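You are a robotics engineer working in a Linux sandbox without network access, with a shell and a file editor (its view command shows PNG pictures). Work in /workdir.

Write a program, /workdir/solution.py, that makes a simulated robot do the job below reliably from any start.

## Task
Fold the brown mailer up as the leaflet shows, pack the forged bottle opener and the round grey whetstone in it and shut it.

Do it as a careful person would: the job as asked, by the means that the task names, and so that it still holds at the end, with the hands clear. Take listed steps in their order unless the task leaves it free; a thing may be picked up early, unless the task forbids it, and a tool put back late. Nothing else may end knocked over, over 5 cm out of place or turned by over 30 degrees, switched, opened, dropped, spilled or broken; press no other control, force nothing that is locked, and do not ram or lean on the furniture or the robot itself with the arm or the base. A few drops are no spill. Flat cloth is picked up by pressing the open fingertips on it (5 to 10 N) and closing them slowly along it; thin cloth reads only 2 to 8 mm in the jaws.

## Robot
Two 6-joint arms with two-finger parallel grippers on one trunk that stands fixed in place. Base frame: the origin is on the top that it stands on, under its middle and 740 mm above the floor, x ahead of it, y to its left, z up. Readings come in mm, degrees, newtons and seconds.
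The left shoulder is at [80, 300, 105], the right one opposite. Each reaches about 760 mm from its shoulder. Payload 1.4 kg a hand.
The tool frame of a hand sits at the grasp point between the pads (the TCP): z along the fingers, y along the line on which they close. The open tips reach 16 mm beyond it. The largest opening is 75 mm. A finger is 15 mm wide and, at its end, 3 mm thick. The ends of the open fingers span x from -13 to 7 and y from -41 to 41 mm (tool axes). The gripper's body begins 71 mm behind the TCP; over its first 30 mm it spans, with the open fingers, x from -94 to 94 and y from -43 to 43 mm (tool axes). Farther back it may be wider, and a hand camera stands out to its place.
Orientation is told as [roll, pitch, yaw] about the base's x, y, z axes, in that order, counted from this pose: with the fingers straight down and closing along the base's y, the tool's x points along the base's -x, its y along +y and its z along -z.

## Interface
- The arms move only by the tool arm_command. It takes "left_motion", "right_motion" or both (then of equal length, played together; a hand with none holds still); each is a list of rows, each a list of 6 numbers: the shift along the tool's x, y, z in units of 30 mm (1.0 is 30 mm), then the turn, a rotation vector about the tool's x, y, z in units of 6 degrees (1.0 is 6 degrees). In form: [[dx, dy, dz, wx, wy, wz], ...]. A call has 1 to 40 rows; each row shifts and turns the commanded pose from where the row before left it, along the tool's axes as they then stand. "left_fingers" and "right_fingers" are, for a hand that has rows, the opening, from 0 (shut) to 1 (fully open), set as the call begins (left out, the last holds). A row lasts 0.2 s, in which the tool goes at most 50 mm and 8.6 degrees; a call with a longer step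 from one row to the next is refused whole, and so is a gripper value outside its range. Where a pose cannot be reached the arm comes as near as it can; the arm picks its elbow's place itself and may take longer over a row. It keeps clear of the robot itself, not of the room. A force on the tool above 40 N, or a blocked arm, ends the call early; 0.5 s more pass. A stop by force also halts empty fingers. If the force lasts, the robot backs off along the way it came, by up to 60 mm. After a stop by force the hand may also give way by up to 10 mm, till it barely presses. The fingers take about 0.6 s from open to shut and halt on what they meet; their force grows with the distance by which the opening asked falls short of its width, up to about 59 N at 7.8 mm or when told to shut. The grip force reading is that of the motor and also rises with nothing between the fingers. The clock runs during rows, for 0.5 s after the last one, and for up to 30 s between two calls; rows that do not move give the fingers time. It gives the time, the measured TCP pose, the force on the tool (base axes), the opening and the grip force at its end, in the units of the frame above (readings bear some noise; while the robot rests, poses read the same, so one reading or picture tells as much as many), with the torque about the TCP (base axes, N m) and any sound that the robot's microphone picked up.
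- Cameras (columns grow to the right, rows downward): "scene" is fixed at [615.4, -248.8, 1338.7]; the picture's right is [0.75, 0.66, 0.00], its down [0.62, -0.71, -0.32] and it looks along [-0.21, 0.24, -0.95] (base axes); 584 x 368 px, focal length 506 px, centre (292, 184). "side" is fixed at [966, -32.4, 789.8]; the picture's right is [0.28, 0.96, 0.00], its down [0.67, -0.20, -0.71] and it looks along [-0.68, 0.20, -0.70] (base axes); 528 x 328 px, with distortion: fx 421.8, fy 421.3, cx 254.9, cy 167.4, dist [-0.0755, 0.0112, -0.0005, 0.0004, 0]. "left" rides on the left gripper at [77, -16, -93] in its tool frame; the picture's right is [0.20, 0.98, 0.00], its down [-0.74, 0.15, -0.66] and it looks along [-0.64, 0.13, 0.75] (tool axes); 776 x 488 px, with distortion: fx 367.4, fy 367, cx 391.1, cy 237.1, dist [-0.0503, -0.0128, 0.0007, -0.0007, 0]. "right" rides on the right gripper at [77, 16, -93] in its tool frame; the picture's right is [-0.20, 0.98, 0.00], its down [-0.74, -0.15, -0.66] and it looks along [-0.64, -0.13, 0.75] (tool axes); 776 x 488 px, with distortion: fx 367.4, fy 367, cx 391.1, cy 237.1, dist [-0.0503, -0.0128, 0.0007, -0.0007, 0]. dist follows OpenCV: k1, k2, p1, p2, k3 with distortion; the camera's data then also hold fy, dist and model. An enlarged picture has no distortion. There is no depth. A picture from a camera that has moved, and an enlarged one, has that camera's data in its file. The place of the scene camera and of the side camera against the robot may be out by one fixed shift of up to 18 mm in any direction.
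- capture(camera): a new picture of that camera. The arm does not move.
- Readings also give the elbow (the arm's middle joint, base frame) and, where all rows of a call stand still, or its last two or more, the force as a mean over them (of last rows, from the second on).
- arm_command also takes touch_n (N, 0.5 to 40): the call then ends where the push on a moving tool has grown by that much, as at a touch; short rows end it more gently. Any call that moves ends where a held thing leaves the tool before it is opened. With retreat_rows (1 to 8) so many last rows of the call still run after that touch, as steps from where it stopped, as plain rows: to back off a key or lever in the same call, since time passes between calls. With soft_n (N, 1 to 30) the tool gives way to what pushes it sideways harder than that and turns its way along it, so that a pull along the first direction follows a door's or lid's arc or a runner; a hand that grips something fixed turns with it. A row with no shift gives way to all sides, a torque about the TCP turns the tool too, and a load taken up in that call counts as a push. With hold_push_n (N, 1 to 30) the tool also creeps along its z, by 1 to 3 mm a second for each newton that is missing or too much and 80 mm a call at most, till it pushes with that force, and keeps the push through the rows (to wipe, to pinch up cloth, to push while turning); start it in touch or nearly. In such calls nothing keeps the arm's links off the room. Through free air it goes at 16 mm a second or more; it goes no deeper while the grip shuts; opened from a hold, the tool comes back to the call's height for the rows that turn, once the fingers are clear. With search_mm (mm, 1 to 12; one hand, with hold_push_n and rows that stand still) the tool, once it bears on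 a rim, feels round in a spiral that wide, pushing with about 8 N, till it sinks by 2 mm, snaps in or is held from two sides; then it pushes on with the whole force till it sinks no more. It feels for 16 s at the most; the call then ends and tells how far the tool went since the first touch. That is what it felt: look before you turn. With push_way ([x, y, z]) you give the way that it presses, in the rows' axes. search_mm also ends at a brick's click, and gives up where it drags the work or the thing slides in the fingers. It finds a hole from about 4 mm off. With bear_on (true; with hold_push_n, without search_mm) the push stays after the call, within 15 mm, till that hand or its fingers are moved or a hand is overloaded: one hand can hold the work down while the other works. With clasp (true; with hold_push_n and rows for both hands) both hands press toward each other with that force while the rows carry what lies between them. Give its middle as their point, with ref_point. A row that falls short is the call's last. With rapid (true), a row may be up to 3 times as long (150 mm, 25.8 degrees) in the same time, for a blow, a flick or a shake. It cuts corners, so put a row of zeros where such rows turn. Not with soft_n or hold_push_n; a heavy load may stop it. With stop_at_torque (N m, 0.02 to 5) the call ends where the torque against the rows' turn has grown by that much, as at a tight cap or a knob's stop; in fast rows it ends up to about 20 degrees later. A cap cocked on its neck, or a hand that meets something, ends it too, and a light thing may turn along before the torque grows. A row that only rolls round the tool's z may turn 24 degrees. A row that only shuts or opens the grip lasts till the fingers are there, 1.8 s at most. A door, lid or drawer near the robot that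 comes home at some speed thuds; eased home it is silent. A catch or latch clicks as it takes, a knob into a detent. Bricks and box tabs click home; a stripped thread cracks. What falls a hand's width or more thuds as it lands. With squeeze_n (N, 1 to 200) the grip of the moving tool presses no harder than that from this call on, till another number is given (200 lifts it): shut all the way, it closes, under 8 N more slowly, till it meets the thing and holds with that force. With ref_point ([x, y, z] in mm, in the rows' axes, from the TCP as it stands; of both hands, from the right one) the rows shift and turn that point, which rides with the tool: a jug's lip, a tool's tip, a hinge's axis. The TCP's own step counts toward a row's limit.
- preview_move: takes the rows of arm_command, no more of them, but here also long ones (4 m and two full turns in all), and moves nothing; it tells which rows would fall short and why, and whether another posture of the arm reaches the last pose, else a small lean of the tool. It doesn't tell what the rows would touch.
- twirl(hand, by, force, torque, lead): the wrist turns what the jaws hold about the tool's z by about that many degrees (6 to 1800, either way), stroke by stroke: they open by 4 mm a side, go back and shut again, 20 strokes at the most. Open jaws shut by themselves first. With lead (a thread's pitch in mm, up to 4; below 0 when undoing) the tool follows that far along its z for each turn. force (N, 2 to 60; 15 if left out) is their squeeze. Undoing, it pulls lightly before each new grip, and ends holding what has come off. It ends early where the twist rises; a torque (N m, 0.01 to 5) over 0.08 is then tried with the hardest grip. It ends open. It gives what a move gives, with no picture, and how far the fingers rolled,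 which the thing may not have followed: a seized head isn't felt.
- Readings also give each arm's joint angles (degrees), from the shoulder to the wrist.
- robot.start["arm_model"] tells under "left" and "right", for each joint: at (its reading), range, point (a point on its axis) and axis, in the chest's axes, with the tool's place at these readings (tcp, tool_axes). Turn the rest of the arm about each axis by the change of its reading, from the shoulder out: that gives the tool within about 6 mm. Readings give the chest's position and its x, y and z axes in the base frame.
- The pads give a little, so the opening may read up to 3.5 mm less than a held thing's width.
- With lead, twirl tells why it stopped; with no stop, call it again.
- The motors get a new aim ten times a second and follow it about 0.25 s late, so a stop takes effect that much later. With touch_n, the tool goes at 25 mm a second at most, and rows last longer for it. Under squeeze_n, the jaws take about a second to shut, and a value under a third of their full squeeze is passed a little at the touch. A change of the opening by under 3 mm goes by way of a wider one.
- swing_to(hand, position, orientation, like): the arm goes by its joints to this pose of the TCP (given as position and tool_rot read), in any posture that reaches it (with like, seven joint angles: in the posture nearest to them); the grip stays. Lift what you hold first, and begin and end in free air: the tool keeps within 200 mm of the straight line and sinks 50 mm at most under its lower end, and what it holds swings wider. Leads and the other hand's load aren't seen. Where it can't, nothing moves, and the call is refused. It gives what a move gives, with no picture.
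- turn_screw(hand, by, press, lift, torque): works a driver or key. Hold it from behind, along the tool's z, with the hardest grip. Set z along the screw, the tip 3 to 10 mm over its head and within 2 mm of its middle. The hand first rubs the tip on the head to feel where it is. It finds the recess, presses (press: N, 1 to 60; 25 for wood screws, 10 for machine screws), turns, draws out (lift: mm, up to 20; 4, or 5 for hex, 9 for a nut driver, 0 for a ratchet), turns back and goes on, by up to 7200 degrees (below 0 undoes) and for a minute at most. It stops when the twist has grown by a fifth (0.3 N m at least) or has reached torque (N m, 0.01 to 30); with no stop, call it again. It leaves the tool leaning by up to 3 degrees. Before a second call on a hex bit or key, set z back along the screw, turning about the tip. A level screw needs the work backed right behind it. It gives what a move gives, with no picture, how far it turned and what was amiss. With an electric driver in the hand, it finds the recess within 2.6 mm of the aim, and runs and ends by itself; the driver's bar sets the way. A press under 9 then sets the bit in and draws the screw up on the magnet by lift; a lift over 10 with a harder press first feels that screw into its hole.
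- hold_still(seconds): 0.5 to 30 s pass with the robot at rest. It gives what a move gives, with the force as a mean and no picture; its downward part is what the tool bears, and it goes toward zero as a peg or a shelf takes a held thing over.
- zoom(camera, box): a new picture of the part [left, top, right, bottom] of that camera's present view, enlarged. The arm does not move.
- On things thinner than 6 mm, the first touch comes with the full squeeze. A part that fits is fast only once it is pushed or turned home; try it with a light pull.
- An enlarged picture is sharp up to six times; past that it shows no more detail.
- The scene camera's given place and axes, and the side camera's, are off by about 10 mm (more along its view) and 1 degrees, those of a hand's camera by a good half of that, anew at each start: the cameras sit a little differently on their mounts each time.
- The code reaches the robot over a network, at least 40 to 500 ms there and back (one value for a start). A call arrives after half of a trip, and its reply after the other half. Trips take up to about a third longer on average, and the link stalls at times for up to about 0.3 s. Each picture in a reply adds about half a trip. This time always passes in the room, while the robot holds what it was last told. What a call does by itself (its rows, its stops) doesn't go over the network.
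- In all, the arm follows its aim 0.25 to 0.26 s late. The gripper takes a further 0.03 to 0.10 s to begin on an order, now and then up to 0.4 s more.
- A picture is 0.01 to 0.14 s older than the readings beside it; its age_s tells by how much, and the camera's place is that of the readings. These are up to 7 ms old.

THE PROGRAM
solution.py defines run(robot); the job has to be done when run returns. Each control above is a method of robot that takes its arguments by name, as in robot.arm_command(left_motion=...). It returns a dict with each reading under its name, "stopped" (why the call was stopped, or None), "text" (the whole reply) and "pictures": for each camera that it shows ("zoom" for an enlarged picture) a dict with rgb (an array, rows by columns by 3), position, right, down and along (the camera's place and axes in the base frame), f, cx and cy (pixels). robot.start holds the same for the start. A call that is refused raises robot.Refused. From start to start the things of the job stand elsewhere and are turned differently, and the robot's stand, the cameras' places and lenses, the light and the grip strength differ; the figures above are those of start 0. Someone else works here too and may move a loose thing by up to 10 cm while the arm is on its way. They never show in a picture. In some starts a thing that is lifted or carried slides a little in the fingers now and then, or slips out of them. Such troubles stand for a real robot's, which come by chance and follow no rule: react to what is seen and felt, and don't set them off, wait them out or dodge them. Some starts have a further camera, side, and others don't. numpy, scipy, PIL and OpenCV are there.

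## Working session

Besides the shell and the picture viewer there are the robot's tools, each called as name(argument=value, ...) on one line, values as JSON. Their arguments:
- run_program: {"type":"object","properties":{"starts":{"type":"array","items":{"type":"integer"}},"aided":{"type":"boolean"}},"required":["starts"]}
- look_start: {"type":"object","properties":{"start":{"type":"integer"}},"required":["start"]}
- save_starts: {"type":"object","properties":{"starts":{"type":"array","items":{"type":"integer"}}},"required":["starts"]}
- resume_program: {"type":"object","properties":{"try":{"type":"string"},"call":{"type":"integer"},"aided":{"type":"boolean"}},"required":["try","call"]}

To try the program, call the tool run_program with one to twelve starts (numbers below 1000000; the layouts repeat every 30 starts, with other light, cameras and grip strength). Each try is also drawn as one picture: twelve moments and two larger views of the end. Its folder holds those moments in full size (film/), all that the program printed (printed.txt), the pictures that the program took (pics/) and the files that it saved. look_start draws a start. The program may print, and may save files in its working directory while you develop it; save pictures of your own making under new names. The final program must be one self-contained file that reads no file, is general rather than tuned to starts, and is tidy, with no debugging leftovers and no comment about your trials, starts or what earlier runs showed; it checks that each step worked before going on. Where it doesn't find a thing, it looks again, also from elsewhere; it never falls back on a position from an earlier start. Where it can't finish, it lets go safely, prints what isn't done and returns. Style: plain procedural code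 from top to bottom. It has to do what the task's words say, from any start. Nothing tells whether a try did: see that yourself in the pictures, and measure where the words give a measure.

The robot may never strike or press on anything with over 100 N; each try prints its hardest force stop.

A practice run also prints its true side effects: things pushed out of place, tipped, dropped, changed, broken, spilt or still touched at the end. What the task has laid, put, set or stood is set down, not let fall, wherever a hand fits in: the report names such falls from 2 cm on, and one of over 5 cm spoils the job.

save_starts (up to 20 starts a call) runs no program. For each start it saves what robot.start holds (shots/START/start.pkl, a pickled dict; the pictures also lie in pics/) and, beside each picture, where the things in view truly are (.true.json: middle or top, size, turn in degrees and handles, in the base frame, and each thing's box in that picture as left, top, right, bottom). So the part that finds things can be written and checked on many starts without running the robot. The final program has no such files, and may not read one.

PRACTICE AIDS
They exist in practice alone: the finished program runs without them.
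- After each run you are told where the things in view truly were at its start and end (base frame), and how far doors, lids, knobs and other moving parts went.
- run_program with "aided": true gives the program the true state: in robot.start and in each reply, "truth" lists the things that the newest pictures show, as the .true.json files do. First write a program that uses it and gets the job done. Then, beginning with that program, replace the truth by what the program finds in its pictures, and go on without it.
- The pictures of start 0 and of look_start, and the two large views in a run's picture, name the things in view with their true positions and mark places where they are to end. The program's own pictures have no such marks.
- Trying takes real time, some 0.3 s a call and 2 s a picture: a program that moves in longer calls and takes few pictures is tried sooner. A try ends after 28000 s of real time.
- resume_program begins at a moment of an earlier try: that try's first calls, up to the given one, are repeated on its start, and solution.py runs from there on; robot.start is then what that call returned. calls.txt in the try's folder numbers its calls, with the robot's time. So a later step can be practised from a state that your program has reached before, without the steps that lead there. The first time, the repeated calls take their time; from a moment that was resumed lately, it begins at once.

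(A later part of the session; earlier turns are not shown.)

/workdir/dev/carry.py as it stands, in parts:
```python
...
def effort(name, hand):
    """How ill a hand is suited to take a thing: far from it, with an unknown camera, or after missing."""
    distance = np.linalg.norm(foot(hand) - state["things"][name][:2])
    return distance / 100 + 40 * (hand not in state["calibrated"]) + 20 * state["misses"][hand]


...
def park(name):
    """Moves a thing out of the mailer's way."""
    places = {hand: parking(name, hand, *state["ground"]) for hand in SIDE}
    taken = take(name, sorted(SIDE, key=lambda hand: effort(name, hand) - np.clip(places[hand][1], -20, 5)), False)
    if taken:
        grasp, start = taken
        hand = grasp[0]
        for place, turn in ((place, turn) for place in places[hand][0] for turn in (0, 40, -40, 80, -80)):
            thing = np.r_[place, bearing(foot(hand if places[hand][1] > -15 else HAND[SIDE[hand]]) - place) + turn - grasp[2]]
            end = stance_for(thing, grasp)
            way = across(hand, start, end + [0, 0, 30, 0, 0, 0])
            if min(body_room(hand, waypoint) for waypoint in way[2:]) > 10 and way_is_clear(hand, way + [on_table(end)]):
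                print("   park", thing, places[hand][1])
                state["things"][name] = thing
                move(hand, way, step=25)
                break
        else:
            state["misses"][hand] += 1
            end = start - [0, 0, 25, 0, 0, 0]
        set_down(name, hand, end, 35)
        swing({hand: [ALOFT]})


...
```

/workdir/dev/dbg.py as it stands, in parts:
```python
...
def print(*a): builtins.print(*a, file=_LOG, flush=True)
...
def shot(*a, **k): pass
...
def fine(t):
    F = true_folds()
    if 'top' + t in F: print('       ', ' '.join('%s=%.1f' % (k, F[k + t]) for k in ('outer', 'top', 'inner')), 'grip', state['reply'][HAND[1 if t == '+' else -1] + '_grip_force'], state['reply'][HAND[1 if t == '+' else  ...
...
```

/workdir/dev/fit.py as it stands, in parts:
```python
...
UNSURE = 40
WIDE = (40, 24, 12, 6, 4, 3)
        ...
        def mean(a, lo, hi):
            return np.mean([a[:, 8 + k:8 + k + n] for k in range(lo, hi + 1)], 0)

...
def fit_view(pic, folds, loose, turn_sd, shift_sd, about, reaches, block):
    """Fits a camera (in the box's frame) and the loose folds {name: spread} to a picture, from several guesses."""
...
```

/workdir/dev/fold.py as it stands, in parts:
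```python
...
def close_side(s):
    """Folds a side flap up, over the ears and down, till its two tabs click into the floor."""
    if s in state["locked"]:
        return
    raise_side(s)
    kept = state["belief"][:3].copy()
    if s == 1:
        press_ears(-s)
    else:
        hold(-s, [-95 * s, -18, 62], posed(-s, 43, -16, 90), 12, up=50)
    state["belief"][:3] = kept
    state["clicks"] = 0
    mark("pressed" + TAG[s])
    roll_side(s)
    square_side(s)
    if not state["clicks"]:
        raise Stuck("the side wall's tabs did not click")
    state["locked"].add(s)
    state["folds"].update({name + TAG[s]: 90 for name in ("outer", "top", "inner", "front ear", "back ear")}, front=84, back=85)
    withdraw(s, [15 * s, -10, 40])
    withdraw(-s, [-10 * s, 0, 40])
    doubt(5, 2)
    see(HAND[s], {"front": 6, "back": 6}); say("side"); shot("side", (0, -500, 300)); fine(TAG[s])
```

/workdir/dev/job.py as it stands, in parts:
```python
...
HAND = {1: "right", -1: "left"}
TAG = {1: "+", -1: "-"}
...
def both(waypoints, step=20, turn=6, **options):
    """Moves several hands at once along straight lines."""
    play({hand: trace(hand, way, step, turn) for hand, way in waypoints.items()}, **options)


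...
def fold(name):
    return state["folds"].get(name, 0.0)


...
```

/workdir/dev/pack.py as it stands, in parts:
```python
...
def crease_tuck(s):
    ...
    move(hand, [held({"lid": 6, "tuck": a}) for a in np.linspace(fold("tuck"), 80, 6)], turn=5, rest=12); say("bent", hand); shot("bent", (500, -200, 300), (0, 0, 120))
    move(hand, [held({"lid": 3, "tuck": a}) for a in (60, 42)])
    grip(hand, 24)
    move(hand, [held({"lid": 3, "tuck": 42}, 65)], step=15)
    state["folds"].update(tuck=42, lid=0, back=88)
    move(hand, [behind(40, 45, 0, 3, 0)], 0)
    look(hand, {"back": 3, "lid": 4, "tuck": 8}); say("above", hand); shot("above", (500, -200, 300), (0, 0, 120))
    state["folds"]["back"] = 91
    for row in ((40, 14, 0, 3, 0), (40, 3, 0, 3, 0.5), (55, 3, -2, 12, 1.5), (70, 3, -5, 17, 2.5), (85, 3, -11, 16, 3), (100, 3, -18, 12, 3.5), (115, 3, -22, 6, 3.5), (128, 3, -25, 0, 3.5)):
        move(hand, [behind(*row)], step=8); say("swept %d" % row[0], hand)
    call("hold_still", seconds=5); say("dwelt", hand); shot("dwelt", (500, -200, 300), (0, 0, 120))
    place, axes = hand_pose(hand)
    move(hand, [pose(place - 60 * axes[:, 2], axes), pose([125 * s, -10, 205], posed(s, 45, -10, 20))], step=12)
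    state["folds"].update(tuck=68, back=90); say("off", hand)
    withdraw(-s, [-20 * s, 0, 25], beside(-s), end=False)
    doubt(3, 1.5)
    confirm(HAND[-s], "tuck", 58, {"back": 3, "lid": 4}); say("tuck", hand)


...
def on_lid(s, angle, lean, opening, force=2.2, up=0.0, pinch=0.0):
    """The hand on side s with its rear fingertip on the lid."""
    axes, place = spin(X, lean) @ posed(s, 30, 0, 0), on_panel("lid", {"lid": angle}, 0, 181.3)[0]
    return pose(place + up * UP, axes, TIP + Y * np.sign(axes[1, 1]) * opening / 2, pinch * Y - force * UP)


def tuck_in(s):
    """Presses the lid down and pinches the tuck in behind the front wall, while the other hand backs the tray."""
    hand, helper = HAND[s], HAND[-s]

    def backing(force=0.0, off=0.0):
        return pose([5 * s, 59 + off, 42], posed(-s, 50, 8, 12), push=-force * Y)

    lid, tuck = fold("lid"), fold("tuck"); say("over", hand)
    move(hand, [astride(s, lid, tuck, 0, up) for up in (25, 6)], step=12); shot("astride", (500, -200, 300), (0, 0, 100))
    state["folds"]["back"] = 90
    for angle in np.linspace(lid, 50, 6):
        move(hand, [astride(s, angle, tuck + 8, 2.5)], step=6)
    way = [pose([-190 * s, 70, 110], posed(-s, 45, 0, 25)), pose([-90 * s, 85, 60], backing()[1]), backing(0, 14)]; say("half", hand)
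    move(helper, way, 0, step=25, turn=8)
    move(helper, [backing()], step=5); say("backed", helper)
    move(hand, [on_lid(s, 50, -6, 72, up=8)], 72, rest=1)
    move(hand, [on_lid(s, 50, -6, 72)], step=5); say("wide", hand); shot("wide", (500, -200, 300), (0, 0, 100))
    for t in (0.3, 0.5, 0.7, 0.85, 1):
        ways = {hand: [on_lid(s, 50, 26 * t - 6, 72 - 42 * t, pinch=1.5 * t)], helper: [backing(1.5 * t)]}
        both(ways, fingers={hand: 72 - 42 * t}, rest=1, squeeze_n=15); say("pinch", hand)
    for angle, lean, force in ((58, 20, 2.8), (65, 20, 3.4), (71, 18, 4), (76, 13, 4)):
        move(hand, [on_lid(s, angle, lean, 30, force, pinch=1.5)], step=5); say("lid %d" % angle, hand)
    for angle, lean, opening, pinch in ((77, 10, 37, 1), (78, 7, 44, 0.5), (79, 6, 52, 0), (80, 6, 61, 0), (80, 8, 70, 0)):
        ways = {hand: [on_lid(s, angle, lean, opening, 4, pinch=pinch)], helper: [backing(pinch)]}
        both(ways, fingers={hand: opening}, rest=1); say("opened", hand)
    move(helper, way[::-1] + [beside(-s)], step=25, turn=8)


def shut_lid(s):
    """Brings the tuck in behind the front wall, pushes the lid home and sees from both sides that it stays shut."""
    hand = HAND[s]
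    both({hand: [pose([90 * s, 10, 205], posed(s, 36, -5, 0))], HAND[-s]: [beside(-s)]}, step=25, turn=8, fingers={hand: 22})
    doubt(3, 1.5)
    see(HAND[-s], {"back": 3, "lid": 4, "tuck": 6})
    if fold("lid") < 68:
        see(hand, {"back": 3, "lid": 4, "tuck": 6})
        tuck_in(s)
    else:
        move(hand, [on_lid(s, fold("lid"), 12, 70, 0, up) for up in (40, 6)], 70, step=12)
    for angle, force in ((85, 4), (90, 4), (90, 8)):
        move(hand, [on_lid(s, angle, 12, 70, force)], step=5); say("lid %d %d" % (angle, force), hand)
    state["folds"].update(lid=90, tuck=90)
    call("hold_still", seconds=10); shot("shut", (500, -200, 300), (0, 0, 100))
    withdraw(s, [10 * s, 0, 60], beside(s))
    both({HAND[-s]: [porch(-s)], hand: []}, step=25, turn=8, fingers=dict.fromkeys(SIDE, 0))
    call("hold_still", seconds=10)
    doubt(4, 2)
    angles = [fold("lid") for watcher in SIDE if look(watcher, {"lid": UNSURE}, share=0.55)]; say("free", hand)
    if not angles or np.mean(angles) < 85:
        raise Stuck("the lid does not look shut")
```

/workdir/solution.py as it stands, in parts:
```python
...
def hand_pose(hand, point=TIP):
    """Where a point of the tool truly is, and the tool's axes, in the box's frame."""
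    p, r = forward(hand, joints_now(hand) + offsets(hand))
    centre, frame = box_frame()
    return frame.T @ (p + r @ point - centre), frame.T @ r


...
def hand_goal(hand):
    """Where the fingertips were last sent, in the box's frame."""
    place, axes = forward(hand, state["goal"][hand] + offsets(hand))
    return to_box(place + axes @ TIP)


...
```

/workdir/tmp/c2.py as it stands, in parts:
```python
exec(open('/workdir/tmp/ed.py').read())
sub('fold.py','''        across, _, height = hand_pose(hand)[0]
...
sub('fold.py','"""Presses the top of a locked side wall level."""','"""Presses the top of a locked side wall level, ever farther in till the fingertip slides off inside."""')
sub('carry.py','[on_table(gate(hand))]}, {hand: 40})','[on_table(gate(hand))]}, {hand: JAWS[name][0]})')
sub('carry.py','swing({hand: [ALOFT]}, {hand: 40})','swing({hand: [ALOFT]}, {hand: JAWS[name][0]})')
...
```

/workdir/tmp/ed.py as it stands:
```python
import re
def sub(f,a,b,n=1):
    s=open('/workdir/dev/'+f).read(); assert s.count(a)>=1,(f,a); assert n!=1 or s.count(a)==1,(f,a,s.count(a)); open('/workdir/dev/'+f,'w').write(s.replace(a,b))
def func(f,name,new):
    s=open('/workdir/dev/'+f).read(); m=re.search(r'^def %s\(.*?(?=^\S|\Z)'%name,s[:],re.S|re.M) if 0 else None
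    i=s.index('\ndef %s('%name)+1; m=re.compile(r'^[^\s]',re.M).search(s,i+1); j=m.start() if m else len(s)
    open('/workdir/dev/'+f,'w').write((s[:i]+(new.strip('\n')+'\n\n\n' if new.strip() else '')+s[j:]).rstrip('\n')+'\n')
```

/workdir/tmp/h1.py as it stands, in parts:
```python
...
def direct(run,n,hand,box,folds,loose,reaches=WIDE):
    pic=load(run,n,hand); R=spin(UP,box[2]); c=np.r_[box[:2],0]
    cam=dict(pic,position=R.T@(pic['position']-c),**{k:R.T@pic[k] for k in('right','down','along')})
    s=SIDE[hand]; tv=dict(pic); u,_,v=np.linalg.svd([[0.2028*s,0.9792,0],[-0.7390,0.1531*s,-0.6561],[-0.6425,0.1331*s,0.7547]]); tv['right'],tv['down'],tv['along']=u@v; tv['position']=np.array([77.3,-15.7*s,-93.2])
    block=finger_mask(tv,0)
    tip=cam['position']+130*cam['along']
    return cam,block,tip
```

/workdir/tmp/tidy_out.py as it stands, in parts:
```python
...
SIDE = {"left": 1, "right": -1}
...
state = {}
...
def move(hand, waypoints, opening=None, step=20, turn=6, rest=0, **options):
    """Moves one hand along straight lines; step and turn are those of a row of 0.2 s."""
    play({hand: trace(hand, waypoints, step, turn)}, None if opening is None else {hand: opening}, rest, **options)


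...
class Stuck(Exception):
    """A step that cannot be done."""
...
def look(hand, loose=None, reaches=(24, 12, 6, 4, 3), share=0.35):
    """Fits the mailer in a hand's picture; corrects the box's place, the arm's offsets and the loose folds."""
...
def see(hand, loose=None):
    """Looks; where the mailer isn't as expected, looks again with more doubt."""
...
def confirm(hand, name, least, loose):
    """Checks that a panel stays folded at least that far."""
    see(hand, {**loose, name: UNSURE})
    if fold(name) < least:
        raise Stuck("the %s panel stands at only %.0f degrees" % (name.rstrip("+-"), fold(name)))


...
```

```bash
cd /workdir; python3 - <<'E'
exec(open('/workdir/tmp/ed.py').read())
sub('carry.py','''                move(hand, way, step=25)
                break
''','''                move(hand, way, step=25)
                state["misses"] = dict.fromkeys(SIDE, 0)
                break
''')
sub('carry.py','+ 20 * state["misses"][hand]','+ 30 * state["misses"][hand]')
sub('pack.py','(100, 3, -18, 12, 3.5), (115, 3, -22, 6, 3.5), (128, 3, -25, 0, 3.5))','(99, 3, -18, 12, 3.5), (111, 3, -21, 7, 3.5), (121, 3, -24, 2, 3.5))')
sub('pack.py','update(tuck=68, back=90)','update(tuck=66, back=90)')
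sub('pack.py','confirm(HAND[-s], "tuck", 58,','confirm(HAND[-s], "tuck", 56,')
sub('pack.py','''    lid, tuck = fold("lid"), fold("tuck"); say("over", hand)
''','''    lid, tuck = fold("lid"), fold("tuck"); say("over", hand)
    gap = np.interp(lid, (20, 45), (32, 29))
''')
sub('pack.py','''        ways = {hand: [on_lid(s, 50, 26 * t - 6, 72 - 42 * t, pinch=1.5 * t)], helper: [backing(1.5 * t)]}
        both(ways, fingers={hand: 72 - 42 * t}, rest=1''','''        opening = 72 + t * (gap - 72)
        ways = {hand: [on_lid(s, 50, 26 * t - 6, opening, pinch=1.5 * t)], helper: [backing(1.5 * t)]}
        both(ways, fingers={hand: opening}, rest=1''')
sub('pack.py','on_lid(s, angle, lean, 30, force, pinch=1.5)','on_lid(s, angle, lean, gap, force, pinch=1.5)')
sub('pack.py','''    angles = [fold("lid") for watcher in SIDE if look(watcher, {"lid": UNSURE}, share=0.55)]; say("free", hand)
    if not angles or np.mean(angles) < 85:''','''    loose = {"lid": UNSURE, "tuck": 12, "back": 3}
    angles = [fold("lid") + fold("back") for watcher in SIDE if look(watcher, loose, share=0.6)]; say("free", hand)
    if not angles or np.mean(angles) < 174:''')
sub('fold.py','''    see(HAND[s], {"front": 6, "back": 6}); say("side"); shot("side", (0, -500, 300)); fine(TAG[s])
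''','''    see(HAND[s], {"front": 6, "back": 6, "outer" + TAG[s]: UNSURE}); say("side"); shot("side", (0, -500, 300)); fine(TAG[s])
    if fold("outer" + TAG[s]) < 78:
        state["locked"].remove(s)
        raise Stuck("the side wall sprang open again")
    state["folds"]["outer" + TAG[s]] = 90
''')
E
cat > tmp/h3.py <<'E'
exec(open('/workdir/tmp/h1.py').read())
F={k+t:90 for k in('outer','top','inner','front ear','back ear','wing') for t in '+-'}; F.update(front=90,back=90,lid=90,tuck=90)
loose={"lid": UNSURE, "tuck": 12, "back": 3}
for run in sys.argv[1:]:
    o=[]
    for p in sorted(glob.glob('/workdir/runs/%s/pics/*.png'%run))[-2:]:
        n,hand=os.path.basename(p)[:-4].split('_')
        cam,block,tip=direct(run,int(n),hand,np.array([243,0,-88.]),F,{})
        f=fit_view(cam,F,loose,5,20,tip,WIDE,block)
        o.append(f and (f['good'],'%.2f'%f['share'],[round(f['folds'][k]) for k in loose]))
    print(run,o,flush=True)
E
(timeout 200 python3 tmp/h3.py 080_start2{17,20,03,10,12} > tmp/o1.txt 2>&1 & timeout 200  python3 tmp/h3.py 080_start2{13,14,18,24,29} > tmp/o2.txt 2>&1; wait); cat tmp/o1.txt tmp/o2.txt; grep -h "^lid 90 8" runs/078*/log.txt runs/074*/log.txt | cut -c1-75
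```

```text
080_start217 [(413, '0.62', [85, 90, 94]), (281, '0.39', [8, 88, 90])]
080_start220 [(530, '0.77', [89, 86, 93]), (511, '0.74', [89, 88, 94])]
080_start203 [(558, '0.82', [86, 90, 92]), (580, '0.87', [87, 89, 91])]
080_start210 [(588, '0.87', [86, 88, 92]), (583, '0.84', [86, 89, 92])]
080_start212 [(547, '0.81', [89, 86, 91]), (564, '0.79', [89, 86, 91])]
080_start213 [(533, '0.83', [86, 88, 92]), (578, '0.83', [86, 89, 92])]
080_start214 [(530, '0.76', [87, 87, 92]), (559, '0.81', [87, 88, 91])]
080_start218 [(569, '0.83', [86, 88, 92]), (583, '0.84', [86, 88, 92])]
080_start224 [(559, '0.80', [89, 86, 91]), (575, '0.81', [89, 86, 91])]
080_start229 [(568, '0.84', [86, 88, 92]), (587, '0.84', [86, 88, 92])]
lid 90 8 #479 t1005 R [  5 -52  55] w70 off [5 0 0] | box [243  -4 -89] 2.0
lid 90 8 #479 t939 R [  6 -50  57] w70 off [6 2 3] | box [241  -2 -93] 2.0 
lid 90 8 #479 t885 R [  6 -50  55] w70 off [6 1 0] | box [244 -16 -92] 2.0 
lid 90 8 #479 t901 R [  6 -49  54] w70 off [ 6  2 -1] | box [240 -10 -95] 2
lid 90 8 #470 t885 R [  5 -47  56] w70 off [5 5 2] | box [249   2 -94] 2.0 
lid 90 8 #535 t1101 R [ -4 -46  55] w70 off [-4  6  0] | box [241  -2 -88] 
lid 90 8 #486 t954 R [  8 -53  56] w70 off [ 8 -1  1] | box [237   0 -93] 2
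lid 90 8 #514 t972 R [  7 -49  58] w70 off [7 2 3] | box [236  -2 -92] 2.0 
lid 90 8 #449 t843 R [  5 -51  57] w70 off [5 1 3] | box [242   1 -92] 2.0 
lid 90 8 #432 t777 R [  5 -51  57] w70 off [5 1 3] | box [247  -3 -88] 2.0 
lid 90 8 #430 t774 R [  3 -52  60] w70 off [3 0 5] | box [245   4 -92] 2.0 
lid 90 8 #444 t802 R [ -1 -43  57] w70 off [-1  9  2] | box [233   0 -91] 2
lid 90 8 #469 t857 R [  4 -46  57] w70 off [4 5 3] | box [231  -3 -93] 2.0 
lid 90 8 #414 t788 R [  2 -44  56] w70 off [2 8 1] | box [222  -7 -96] 2.0 
```

```bash
cd /workdir; cat > tmp/h3.py <<'E'
exec(open('/workdir/tmp/h1.py').read())
import time
F={k+t:90 for k in('outer','top','inner','front ear','back ear','wing') for t in '+-'}; F.update(front=90,back=90,lid=90,tuck=90)
loose={"lid": UNSURE, "tuck": 12, "back": 3}
for run in sys.argv[1:]:
    o=[]
    for p in sorted(glob.glob('/workdir/runs/%s/pics/*.png'%run))[-2:]:
        n,hand=os.path.basename(p)[:-4].split('_')
        cam,block,tip=direct(run,int(n),hand,np.array([243,0,-88.]),F,{})
        for G in ({},{'lid':79,'tuck':94}):
            f=fit_view(cam,{**F,**G},loose,5,20,tip,WIDE,block)
            o.append(f and '%d %.2f m%.0f %s'%(f['good'],f['share'],f['merit'],[round(f['folds'][k]) for k in loose]))
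    print(run,o,flush=True)
E
(timeout 200 python3 tmp/h3.py 080_start2{17,20,03,10,12} > tmp/o1.txt 2>&1 & timeout 200  python3 tmp/h3.py 078_start182 080_start2{13,14,18,24,29} > tmp/o2.txt 2>&1; wait); cat tmp/o1.txt tmp/o2.txt; cat runs/080_start220/printed.txt | tail -5
```

```text
080_start217 ['413 0.62 m321 [85, 90, 94]', '248 0.30 m49 [2, 95, 89]', '281 0.39 m122 [8, 88, 90]', '197 0.33 m71 [84, 88, 92]']
080_start220 ['530 0.77 m476 [89, 86, 93]', '496 0.84 m465 [77, 90, 91]', '511 0.74 m451 [89, 88, 94]', '521 0.73 m458 [87, 89, 94]']
080_start203 ['558 0.82 m518 [86, 90, 92]', '558 0.82 m519 [86, 90, 92]', '580 0.87 m550 [87, 89, 91]', '577 0.87 m546 [87, 89, 91]']
080_start210 ['588 0.87 m558 [86, 88, 92]', '588 0.87 m557 [86, 88, 92]', '583 0.84 m548 [86, 89, 92]', '579 0.84 m544 [86, 89, 92]']
080_start212 ['547 0.81 m505 [89, 86, 91]', '546 0.80 m503 [89, 87, 91]', '564 0.79 m514 [89, 86, 91]', '526 0.80 m481 [89, 97, 91]']
078_start182 ['484 0.83 m452 [77, 95, 92]', '522 0.84 m490 [78, 94, 90]', '518 0.83 m482 [77, 95, 92]', '521 0.83 m486 [78, 95, 92]']
080_start213 ['533 0.83 m489 [86, 88, 92]', '531 0.83 m486 [85, 88, 92]', '578 0.83 m539 [86, 89, 92]', '578 0.84 m539 [86, 89, 92]']
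080_start214 ['530 0.76 m475 [87, 87, 92]', '520 0.83 m482 [85, 89, 93]', '559 0.81 m515 [87, 88, 91]', '562 0.81 m518 [86, 88, 91]']
080_start218 ['569 0.83 m534 [86, 88, 92]', '567 0.83 m531 [86, 88, 92]', '583 0.84 m545 [86, 88, 92]', '582 0.84 m544 [86, 88, 92]']
080_start224 ['559 0.80 m511 [89, 86, 91]', '559 0.80 m510 [89, 86, 91]', '575 0.81 m530 [89, 86, 91]', '575 0.81 m528 [89, 86, 91]']
080_start229 ['568 0.84 m532 [86, 88, 92]', '563 0.83 m525 [86, 88, 92]', '587 0.84 m551 [86, 88, 92]', '588 0.85 m553 [86, 88, 92]']
Trouble: the lid does not look shut.
Trouble: the lid does not look shut.
Trouble: the lid does not look shut.
Trouble: the lid does not look shut.
Not done: shut the lid.
```

```bash
cd /workdir; python3 - <<'E'
exec(open('/workdir/tmp/ed.py').read())
sub('pack.py','''    state["folds"].update(lid=90, tuck=90)
''','''    if (hand_pose(hand)[0] - hand_goal(hand))[2] < -10:
        raise Stuck("the lid is not under the finger")
    state["folds"].update(lid=90, tuck=90)
''')
E
cat dev/e30.py; python3 dev/build.py e30; mkdir -p bak/081; cp dev/*.py bak/081/; python3 -c "import ast;ast.parse(open('solution.py').read())"; cat dev/ov.sh
```

```text
FROM,TO=None,99
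def trial():
    for i in range(state.get('step',0) if FROM is None else FROM,min(TO,len(STEPS))):
        ok=attempt(*STEPS[i][1:])
        if not ok: print('Not done:',STEPS[i][0]); return
        state['step']=i+1; say('DONE '+STEPS[i][0]); print('    ',things_true(),state['things']); mark('s%d'%(i+1))
#!/bin/bash
# overview of a run
for d in /workdir/runs/$1*; do echo "== $(basename $d) $(grep -E "^MARK s[0-9]" $d/log.txt | awk '{printf "%s:%s ",substr($2,2),$3}')"; grep -E "REMARK|FAILED|Trouble|Error|RANGE|Not done" $d/log.txt | grep -v "left the tool" | sed -E "s/np.float64//; s/ \| box.*//; s/ hand out of reach, approached as far as the arm can//; s/<run_path>.//; s/look ([lr])[a-z]+ ([0-9]+) FAILED/\1\2F/; s/REMARK ([0-9]+) \['heard: ([a-z, ]*).*/\1 \2/; s/REMARK ([0-9]+) .*stopped in row [0-9]+ \(([lr]).*passed its limit.*/\1 \2STOP/; s/REMARK ([0-9]+) ..([lr]).*would meet (the [a-z']+ [a-z]+).*short by ([0-9.]+).*/\1 \2 meets \3 \4/; s/RANGE ([lr]).*/\1RANGE/; s/Trouble: (the )?/!/" | uniq | cut -c1-110 | tr '\n' ';' | sed 's/  */ /g' | cut -c1-${2:-420}; echo; done
```

run_program(starts=[217,220,200,182,130,133,97,180,230,231,232,233], aided=true)

```text
start 217: the program ran to its end; ended at 1077 s after 555 calls; force stops 0; side effects: none; picture: runs/081_start217/film.png
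truly, at the start (base frame, mm): brown mailer middle [328.0, 0.0, 2.0], turned 33.0 degrees; forged bottle opener middle [111.0, -176.0, 9.0], turned -59.0 degrees; brown mailer inside top [326.0, 3.0, 3.0], turned 33.0 degrees; round grey whetstone middle [532.0, 331.0, 9.0], turned -74.0 degrees; leaflet middle [280.0, 506.0, 133.0], turned 28.0 degrees; brown mailer left front ear middle [273.0, -132.0, 2.0], turned to -0.0 degrees (shut 90.0, open 0.0); brown mailer front wall middle [372.0, -69.0, 2.0], turned to -0.0 degrees (shut 90.0, open 0.0); brown mailer left outer wall middle [220.0, -70.0, 2.0], turned to -0.0 degrees (shut 90.0, open 0.0); brown mailer left wall top middle [193.0, -88.0, 2.0], turned to 0.0 degrees (shut 90.0, open 0.0); brown mailer left inner wall middle [166.0, -105.0, 2.0], turned to 0.0 degrees (shut 90.0, open 0.0); brown mailer right front ear middle [471.0, -4.0, 2.0], turned to -0.0 degrees (shut 90.0, open 0.0); brown mailer left back ear middle [185.0, 3.0, 2.0], turned to 0.0 degrees (shut 90.0, open 0.0); brown mailer right outer wall middle [435.0, 69.0, 2.0], turned to -0.0 degrees (shut 90.0, open 0.0); brown mailer back wall middle [283.0, 69.0, 2.0], turned to -0.0 degrees (shut 90.0, open 0.0); brown mailer right wall top middle [463.0, 87.0, 2.0], turned to 0.0 degrees (shut 90.0, open 0.0); brown mailer right inner wall middle [490.0, 105.0, 2.0], turned to 0.0 degrees (shut 90.0, open 0.0)
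truly, at the end (base frame, mm): brown mailer middle [246.0, -5.0, 2.0], turned -93.0 degrees; forged bottle opener middle [240.0, -30.0, 12.0], turned -77.0 degrees; brown mailer inside top [250.0, -6.0, 3.0], turned -93.0 degrees; round grey whetstone middle [264.0, 36.0, 12.0], turned -83.0 degrees; brown mailer left wall top middle [251.0, 90.0, 60.0], turned to 93.0 degrees (shut 90.0, open 0.0); brown mailer right wall top middle [240.0, -100.0, 60.0], turned to 92.7 degrees (shut 90.0, open 0.0); brown mailer left outer wall middle [252.0, 93.0, 31.0], turned to 89.5 degrees (shut 90.0, open 0.0); brown mailer right outer wall middle [240.0, -104.0, 31.0], turned to 89.5 degrees (shut 90.0, open 0.0); brown mailer left front ear middle [221.0, 91.0, 30.0], turned to 89.4 degrees (shut 90.0, open 0.0); brown mailer left inner wall middle [251.0, 86.0, 31.0], turned to 86.3 degrees (shut 90.0, open 0.0); brown mailer left lid wing middle [251.0, 80.0, 39.0], turned to 94.1 degrees (shut 90.0, open 0.0); brown mailer right lid wing middle [240.0, -91.0, 39.0], turned to 91.8 degrees (shut 90.0, open 0.0); brown mailer right inner wall middle [240.0, -97.0, 31.0], turned to 86.6 degrees (shut 90.0, open 0.0); brown mailer left back ear middle [280.0, 88.0, 29.0], turned to 89.5 degrees (shut 90.0, open 0.0); brown mailer right front ear middle [210.0, -99.0, 30.0], turned to 89.4 degrees (shut 90.0, open 0.0); brown mailer right back ear middle [269.0, -102.0, 29.0], turned to 89.5 degrees (shut 90.0, open 0.0)
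truly, parts that move: brown mailer left front ear turns from 90 (shut) to 0 (open) degrees: -0 at the start, -7.4 to 147.4 on the way, 89.4 at the end; brown mailer front wall turns from 90 (shut) to 0 (open) degrees: -0 at the start, -1.4 to 138.4 on the way, 88.8 at the end; brown mailer left outer wall turns from 90 (shut) to 0 (open) degrees: -0 at the start, -0.2 to 90.4 on the way, 89.5 at the end; brown mailer left wall top turns from 90 (shut) to 0 (open) degrees: 0 at the start, 0 to 99.3 on the way, 93 at the end; brown mailer left inner wall turns from 90 (shut) to 0 (open) degrees: 0 at the start, 0 to 119.7 on the way, 86.3 at the end; brown mailer right front ear turns from 90 (shut) to 0 (open) degrees: -0 at the start, -7.4 to 140.2 on the way, 89.4 at the end; brown mailer left back ear turns from 90 (shut) to 0 (open) degrees: 0 at the start, -0.1 to 146.6 on the way, 89.5 at the end; brown mailer right outer wall turns from 90 (shut) to 0 (open) degrees: -0 at the start, -2.5 to 90.5 on the way, 89.5 at the end

start 220: the program ran to its end; ended at 956 s after 510 calls; force stops 1, the hardest at 40 N; side effects: none; picture: runs/081_start220/film.png
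truly, at the start (base frame, mm): brown mailer middle [395.0, 111.0, 2.0], turned 63.0 degrees; forged bottle opener middle [168.0, 24.0, 9.0], turned -69.0 degrees; brown mailer inside top [391.0, 112.0, 3.0], turned 63.0 degrees; round grey whetstone middle [652.0, 352.0, 9.0], turned 17.0 degrees; leaflet middle [389.0, 589.0, 133.0], turned 30.0 degrees; brown mailer left inner wall middle [307.0, -61.0, 2.0], turned to 0.0 degrees (shut 90.0, open 0.0); brown mailer left front ear middle [413.0, -31.0, 2.0], turned to -0.0 degrees (shut 90.0, open 0.0); brown mailer left wall top middle [321.0, -33.0, 2.0], turned to 0.0 degrees (shut 90.0, open 0.0); brown mailer left outer wall middle [336.0, -3.0, 2.0], turned to -0.0 degrees (shut 90.0, open 0.0); brown mailer left back ear middle [269.0, 42.0, 2.0], turned to 0.0 degrees (shut 90.0, open 0.0); brown mailer front wall middle [467.0, 73.0, 2.0], turned to -0.0 degrees (shut 90.0, open 0.0); brown mailer right lid wing middle [299.0, 281.0, 2.0], turned to 0.0 degrees (shut 90.0, open 0.0); brown mailer left lid wing middle [200.0, 88.0, 2.0], turned to 0.0 degrees (shut 90.0, open 0.0); brown mailer tuck flap middle [182.0, 219.0, 2.0], turned to -0.0 degrees (shut 90.0, open 0.0)
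truly, at the end (base frame, mm): brown mailer middle [241.0, 7.0, 2.0], turned -89.0 degrees; forged bottle opener middle [226.0, -15.0, 12.0], turned -76.0 degrees; brown mailer inside top [245.0, 7.0, 3.0], turned -89.0 degrees; round grey whetstone middle [250.0, 39.0, 12.0], turned 12.0 degrees; brown mailer left wall top middle [240.0, 103.0, 60.0], turned to 93.3 degrees (shut 90.0, open 0.0); brown mailer right wall top middle [242.0, -88.0, 61.0], turned to 90.9 degrees (shut 90.0, open 0.0); brown mailer left outer wall middle [240.0, 106.0, 31.0], turned to 89.5 degrees (shut 90.0, open 0.0); brown mailer right outer wall middle [242.0, -91.0, 31.0], turned to 89.5 degrees (shut 90.0, open 0.0); brown mailer left front ear middle [210.0, 102.0, 30.0], turned to 89.4 degrees (shut 90.0, open 0.0); brown mailer left lid wing middle [240.0, 93.0, 39.0], turned to 92.5 degrees (shut 90.0, open 0.0); brown mailer left inner wall middle [240.0, 99.0, 31.0], turned to 86.0 degrees (shut 90.0, open 0.0); brown mailer left back ear middle [269.0, 103.0, 29.0], turned to 89.5 degrees (shut 90.0, open 0.0); brown mailer right inner wall middle [242.0, -84.0, 31.0], turned to 88.4 degrees (shut 90.0, open 0.0); brown mailer right lid wing middle [242.0, -78.0, 39.0], turned to 93.4 degrees (shut 90.0, open 0.0); brown mailer right front ear middle [212.0, -88.0, 30.0], turned to 89.4 degrees (shut 90.0, open 0.0); brown mailer right back ear middle [271.0, -87.0, 29.0], turned to 89.5 degrees (shut 90.0, open 0.0)
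truly, parts that move: brown mailer left inner wall turns from 90 (shut) to 0 (open) degrees: 0 at the start, 0 to 119.6 on the way, 86 at the end; brown mailer left front ear turns from 90 (shut) to 0 (open) degrees: -0 at the start, -5.3 to 147.1 on the way, 89.4 at the end; brown mailer left wall top turns from 90 (shut) to 0 (open) degrees: 0 at the start, 0 to 98.3 on the way, 93.3 at the end; brown mailer left outer wall turns from 90 (shut) to 0 (open) degrees: -0 at the start, -0 to 90.5 on the way, 89.5 at the end; brown mailer left back ear turns from 90 (shut) to 0 (open) degrees: 0 at the start, -0.1 to 148.9 on the way, 89.5 at the end; brown mailer front wall turns from 90 (shut) to 0 (open) degrees: -0 at the start, -0 to 137.3 on the way, 88.9 at the end; brown mailer right lid wing turns from 90 (shut) to 0 (open) degrees: 0 at the start, -2.8 to 157.7 on the way, 93.4 at the end; brown mailer left lid wing turns from 90 (shut) to 0 (open) degrees: 0 at the start, 0 to 156.5 on the way, 92.5 at the end

start 200: the program ran to its end; ended at 1004 s after 510 calls; force stops 0; side effects: none; picture: runs/081_start200/film.png
truly, at the start (base frame, mm): brown mailer middle [213.0, 68.0, 2.0], turned 165.0 degrees; forged bottle opener middle [20.0, -147.0, 9.0], turned 89.0 degrees; brown mailer inside top [212.0, 64.0, 3.0], turned 165.0 degrees; round grey whetstone middle [482.0, 346.0, 9.0], turned -72.0 degrees; brown mailer left front ear middle [347.0, 116.0, 2.0], turned to -0.0 degrees (shut 90.0, open 0.0); brown mailer left lid wing middle [276.0, -117.0, 2.0], turned to 0.0 degrees (shut 90.0, open 0.0); brown mailer front wall middle [233.0, 147.0, 2.0], turned to -0.0 degrees (shut 90.0, open 0.0); brown mailer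 left outer wall middle [336.0, 35.0, 2.0], turned to -0.0 degrees (shut 90.0, open 0.0); brown mailer left wall top middle [368.0, 27.0, 2.0], turned to 0.0 degrees (shut 90.0, open 0.0); leaflet middle [238.0, 552.0, 133.0], turned 47.0 degrees; brown mailer left back ear middle [306.0, -40.0, 2.0], turned to 0.0 degrees (shut 90.0, open 0.0); brown mailer left inner wall middle [399.0, 19.0, 2.0], turned to 0.0 degrees (shut 90.0, open 0.0); brown mailer tuck flap middle [152.0, -164.0, 2.0], turned to -0.0 degrees (shut 90.0, open 0.0); brown mailer right front ear middle [119.0, 175.0, 2.0], turned to -0.0 degrees (shut 90.0, open 0.0); brown mailer lid middle [172.0, -90.0, 2.0], turned to -0.0 degrees (shut 90.0, open 0.0); brown mailer back wall middle [192.0, -12.0, 2.0], turned to -0.0 degrees (shut 90.0, open 0.0)
truly, at the end (base frame, mm): brown mailer middle [244.0, 0.0, 2.0], turned -88.0 degrees; forged bottle opener middle [227.0, -5.0, 12.0], turned 77.0 degrees; brown mailer inside top [248.0, 0.0, 3.0], turned -88.0 degrees; round grey whetstone middle [260.0, -41.0, 12.0], turned -76.0 degrees; brown mailer left wall top middle [241.0, 95.0, 60.0], turned to 93.1 degrees (shut 90.0, open 0.0); brown mailer right wall top middle [247.0, -95.0, 60.0], turned to 93.1 degrees (shut 90.0, open 0.0); brown mailer left outer wall middle [241.0, 99.0, 31.0], turned to 89.5 degrees (shut 90.0, open 0.0); brown mailer right outer wall middle [247.0, -98.0, 31.0], turned to 89.5 degrees (shut 90.0, open 0.0); brown mailer left front ear middle [210.0, 94.0, 31.0], turned to 89.4 degrees (shut 90.0, open 0.0); brown mailer left inner wall middle [241.0, 91.0, 31.0], turned to 86.2 degrees (shut 90.0, open 0.0); brown mailer left lid wing middle [243.0, 87.0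, 37.0], turned to 90.6 degrees (shut 90.0, open 0.0); brown mailer left back ear middle [270.0, 96.0, 29.0], turned to 89.5 degrees (shut 90.0, open 0.0); brown mailer right front ear middle [216.0, -96.0, 31.0], turned to 89.4 degrees (shut 90.0, open 0.0); brown mailer right inner wall middle [247.0, -91.0, 31.0], turned to 86.2 degrees (shut 90.0, open 0.0); brown mailer right lid wing middle [247.0, -86.0, 37.0], turned to 91.6 degrees (shut 90.0, open 0.0); brown mailer right back ear middle [276.0, -94.0, 29.0], turned to 89.5 degrees (shut 90.0, open 0.0)
truly, parts that move: brown mailer left front ear turns from 90 (shut) to 0 (open) degrees: -0 at the start, -0 to 147.7 on the way, 89.4 at the end; brown mailer left lid wing turns from 90 (shut) to 0 (open) degrees: 0 at the start, -2.1 to 152.9 on the way, 90.6 at the end; brown mailer front wall turns from 90 (shut) to 0 (open) degrees: -0 at the start, -2.1 to 130.7 on the way, 86.6 at the end; brown mailer left outer wall turns from 90 (shut) to 0 (open) degrees: -0 at the start, -0.2 to 90.6 on the way, 89.5 at the end; brown mailer left wall top turns from 90 (shut) to 0 (open) degrees: 0 at the start, 0 to 99.1 on the way, 93.1 at the end; brown mailer left back ear turns from 90 (shut) to 0 (open) degrees: 0 at the start, 0 to 136 on the way, 89.5 at the end; brown mailer left inner wall turns from 90 (shut) to 0 (open) degrees: 0 at the start, 0 to 113.9 on the way, 86.2 at the end; brown mailer tuck flap turns from 90 (shut) to 0 (open) degrees: -0 at the start, -6 to 114.7 on the way, 88.1 at the end

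start 182: the program ran to its end; ended at 1027 s after 500 calls; force stops 1, the hardest at 40 N; side effects: none; picture: runs/081_start182/film.png
truly, at the start (base frame, mm): brown mailer middle [375.0, 115.0, 2.0], turned 79.0 degrees; forged bottle opener middle [114.0, -110.0, 9.0], turned 117.0 degrees; brown mailer inside top [371.0, 116.0, 3.0], turned 79.0 degrees; round grey whetstone middle [602.0, 342.0, 9.0], turned -89.0 degrees; brown mailer right inner wall middle [412.0, 305.0, 2.0], turned to 0.0 degrees (shut 90.0, open 0.0); brown mailer right wall top middle [406.0, 273.0, 2.0], turned to 0.0 degrees (shut 90.0, open 0.0); brown mailer right outer wall middle [399.0, 241.0, 2.0], turned to -0.0 degrees (shut 90.0, open 0.0); brown mailer right back ear middle [318.0, 247.0, 2.0], turned to 0.0 degrees (shut 90.0, open 0.0); brown mailer right front ear middle [477.0, 216.0, 2.0], turned to -0.0 degrees (shut 90.0, open 0.0); brown mailer right lid wing middle [236.0, 253.0, 2.0], turned to 0.0 degrees (shut 90.0, open 0.0); brown mailer back wall middle [294.0, 131.0, 2.0], turned to -0.0 degrees (shut 90.0, open 0.0); brown mailer front wall middle [455.0, 100.0, 2.0], turned to -0.0 degrees (shut 90.0, open 0.0); brown mailer left inner wall middle [338.0, -74.0, 2.0], turned to 0.0 degrees (shut 90.0, open 0.0); brown mailer lid middle [215.0, 146.0, 2.0], turned to -0.0 degrees (shut 90.0, open 0.0); leaflet middle [359.0, 562.0, 133.0], turned 32.0 degrees; brown mailer left wall top middle [344.0, -42.0, 2.0], turned to 0.0 degrees (shut 90.0, open 0.0)
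truly, at the end (base frame, mm): brown mailer middle [261.0, -3.0, 2.0], turned -89.0 degrees; forged bottle opener middle [248.0, 7.0, 12.0], turned 73.0 degrees; brown mailer inside top [265.0, -3.0, 3.0], turned -89.0 degrees; round grey whetstone middle [271.0, -48.0, 12.0], turned -93.0 degrees; brown mailer left wall top middle [260.0, 92.0, 61.0], turned to 88.3 degrees (shut 90.0, open 0.0); brown mailer right wall top middle [262.0, -98.0, 60.0], turned to 92.4 degrees (shut 90.0, open 0.0); brown mailer left outer wall middle [260.0, 95.0, 31.0], turned to 89.5 degrees (shut 90.0, open 0.0); brown mailer right outer wall middle [262.0, -102.0, 31.0], turned to 89.5 degrees (shut 90.0, open 0.0); brown mailer left front ear middle [229.0, 92.0, 31.0], turned to 89.4 degrees (shut 90.0, open 0.0); brown mailer left inner wall middle [260.0, 88.0, 32.0], turned to 91.0 degrees (shut 90.0, open 0.0); brown mailer left lid wing middle [261.0, 83.0, 37.0], turned to 92.5 degrees (shut 90.0, open 0.0); brown mailer right front ear middle [231.0, -99.0, 31.0], turned to 89.4 degrees (shut 90.0, open 0.0); brown mailer right inner wall middle [262.0, -95.0, 31.0], turned to 86.9 degrees (shut 90.0, open 0.0); brown mailer left back ear middle [289.0, 92.0, 29.0], turned to 89.5 degrees (shut 90.0, open 0.0); brown mailer right lid wing middle [263.0, -89.0, 37.0], turned to 93.8 degrees (shut 90.0, open 0.0); brown mailer right back ear middle [291.0, -98.0, 29.0], turned to 89.5 degrees (shut 90.0, open 0.0)
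truly, parts that move: brown mailer right inner wall turns from 90 (shut) to 0 (open) degrees: 0 at the start, 0 to 119.4 on the way, 86.9 at the end; brown mailer right wall top turns from 90 (shut) to 0 (open) degrees: 0 at the start, 0 to 99.3 on the way, 92.4 at the end; brown mailer right outer wall turns from 90 (shut) to 0 (open) degrees: -0 at the start, -2.7 to 90.5 on the way, 89.5 at the end; brown mailer right back ear turns from 90 (shut) to 0 (open) degrees: 0 at the start, -3.7 to 136.3 on the way, 89.5 at the end; brown mailer right front ear turns from 90 (shut) to 0 (open) degrees: -0 at the start, -0 to 146.1 on the way, 89.4 at the end; brown mailer right lid wing turns from 90 (shut) to 0 (open) degrees: 0 at the start, 0 to 158.2 on the way, 93.8 at the end; brown mailer back wall turns from 90 (shut) to 0 (open) degrees: -0 at the start, -0.1 to 139.7 on the way, 91.3 at the end; brown mailer front wall turns from 90 (shut) to 0 (open) degrees: -0 at the start, -10.7 to 133.7 on the way, 87.3 at the end

start 130: the program ran to its end; ended at 1014 s after 507 calls; force stops 0; side effects: none; picture: runs/081_start130/film.png
truly, at the start (base frame, mm): brown mailer middle [395.0, 111.0, 2.0], turned 63.0 degrees; forged bottle opener middle [168.0, 24.0, 9.0], turned -69.0 degrees; brown mailer inside top [391.0, 112.0, 3.0], turned 63.0 degrees; round grey whetstone middle [652.0, 352.0, 9.0], turned 17.0 degrees; leaflet middle [389.0, 589.0, 133.0], turned 30.0 degrees; brown mailer left inner wall middle [307.0, -61.0, 2.0], turned to 0.0 degrees (shut 90.0, open 0.0); brown mailer left front ear middle [413.0, -31.0, 2.0], turned to -0.0 degrees (shut 90.0, open 0.0); brown mailer left wall top middle [321.0, -33.0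, 2.0], turned to 0.0 degrees (shut 90.0, open 0.0); brown mailer left outer wall middle [336.0, -3.0, 2.0], turned to -0.0 degrees (shut 90.0, open 0.0); brown mailer left back ear middle [269.0, 42.0, 2.0], turned to 0.0 degrees (shut 90.0, open 0.0); brown mailer front wall middle [467.0, 73.0, 2.0], turned to -0.0 degrees (shut 90.0, open 0.0); brown mailer right lid wing middle [299.0, 281.0, 2.0], turned to 0.0 degrees (shut 90.0, open 0.0); brown mailer left lid wing middle [200.0, 88.0, 2.0], turned to 0.0 degrees (shut 90.0, open 0.0); brown mailer tuck flap middle [182.0, 219.0, 2.0], turned to -0.0 degrees (shut 90.0, open 0.0)
truly, at the end (base frame, mm): brown mailer middle [240.0, 5.0, 2.0], turned -91.0 degrees; forged bottle opener middle [224.0, -18.0, 12.0], turned -80.0 degrees; brown mailer inside top [244.0, 5.0, 3.0], turned -91.0 degrees; round grey whetstone middle [251.0, 36.0, 12.0], turned 11.0 degrees; brown mailer left wall top middle [240.0, 100.0, 60.0], turned to 93.1 degrees (shut 90.0, open 0.0); brown mailer right wall top middle [239.0, -90.0, 60.0], turned to 92.9 degrees (shut 90.0, open 0.0); brown mailer left lid wing middle [237.0, 90.0, 73.0], turned to 95.0 degrees (shut 90.0, open 0.0); brown mailer right lid wing middle [236.0, -81.0, 73.0], turned to 92.5 degrees (shut 90.0, open 0.0); brown mailer left outer wall middle [241.0, 104.0, 31.0], turned to 89.5 degrees (shut 90.0, open 0.0); brown mailer right outer wall middle [239.0, -94.0, 31.0], turned to 89.5 degrees (shut 90.0, open 0.0); brown mailer left front ear middle [210.0, 100.0, 31.0], turned to 89.4 degrees (shut 90.0, open 0.0); brown mailer left inner wall middle [240.0, 96.0, 31.0], turned to 86.2 degrees (shut 90.0, open 0.0); brown mailer left back ear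 middle [269.0, 100.0, 29.0], turned to 89.5 degrees (shut 90.0, open 0.0); brown mailer right inner wall middle [239.0, -86.0, 31.0], turned to 86.4 degrees (shut 90.0, open 0.0); brown mailer right front ear middle [208.0, -90.0, 31.0], turned to 89.4 degrees (shut 90.0, open 0.0); brown mailer right back ear middle [267.0, -90.0, 29.0], turned to 89.5 degrees (shut 90.0, open 0.0)
truly, parts that move: brown mailer left inner wall turns from 90 (shut) to 0 (open) degrees: 0 at the start, 0 to 119.2 on the way, 86.2 at the end; brown mailer left front ear turns from 90 (shut) to 0 (open) degrees: -0 at the start, -4.7 to 146.4 on the way, 89.4 at the end; brown mailer left wall top turns from 90 (shut) to 0 (open) degrees: 0 at the start, 0 to 98.7 on the way, 93.1 at the end; brown mailer left outer wall turns from 90 (shut) to 0 (open) degrees: -0 at the start, -0.1 to 90.4 on the way, 89.5 at the end; brown mailer left back ear turns from 90 (shut) to 0 (open) degrees: 0 at the start, -0.1 to 144.1 on the way, 89.5 at the end; brown mailer front wall turns from 90 (shut) to 0 (open) degrees: -0 at the start, -1.5 to 137.1 on the way, 87.3 at the end; brown mailer right lid wing turns from 90 (shut) to 0 (open) degrees: 0 at the start, -1.7 to 156.4 on the way, 92.5 at the end; brown mailer left lid wing turns from 90 (shut) to 0 (open) degrees: 0 at the start, -1.1 to 160.6 on the way, 95 at the end

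start 133: the program ran to its end; ended at 675 s after 325 calls; force stops 0; side effects: none; picture: runs/081_start133/film.png
truly, at the start (base frame, mm): brown mailer middle [399.0, 119.0, 2.0], turned 68.0 degrees; forged bottle opener middle [159.0, -190.0, 9.0], turned -161.0 degrees; brown mailer inside top [396.0, 121.0, 3.0], turned 68.0 degrees; round grey whetstone middle [631.0, 230.0, 9.0], turned 73.0 degrees; brown mailer right back ear middle [369.0, 259.0, 2.0], turned to 0.0 degrees (shut 90.0, open 0.0); brown mailer right wall top middle [459.0, 269.0, 2.0], turned to 0.0 degrees (shut 90.0, open 0.0); brown mailer right inner wall middle [471.0, 298.0, 2.0], turned to 0.0 degrees (shut 90.0, open 0.0); brown mailer right outer wall middle [447.0, 238.0, 2.0], turned to -0.0 degrees (shut 90.0, open 0.0); brown mailer right lid wing middle [289.0, 281.0, 2.0], turned to 0.0 degrees (shut 90.0, open 0.0); brown mailer right front ear middle [518.0, 199.0, 2.0], turned to -0.0 degrees (shut 90.0, open 0.0); brown mailer back wall middle [323.0, 150.0, 2.0], turned to -0.0 degrees (shut 90.0, open 0.0); brown mailer lid middle [249.0, 180.0, 2.0], turned to -0.0 degrees (shut 90.0, open 0.0); brown mailer front wall middle [475.0, 89.0, 2.0], turned to -0.0 degrees (shut 90.0, open 0.0); brown mailer tuck flap middle [177.0, 208.0, 2.0], turned to -0.0 degrees (shut 90.0, open 0.0); brown mailer left inner wall middle [327.0, -60.0, 2.0], turned to 0.0 degrees (shut 90.0, open 0.0); leaflet middle [307.0, 572.0, 133.0], turned 29.0 degrees
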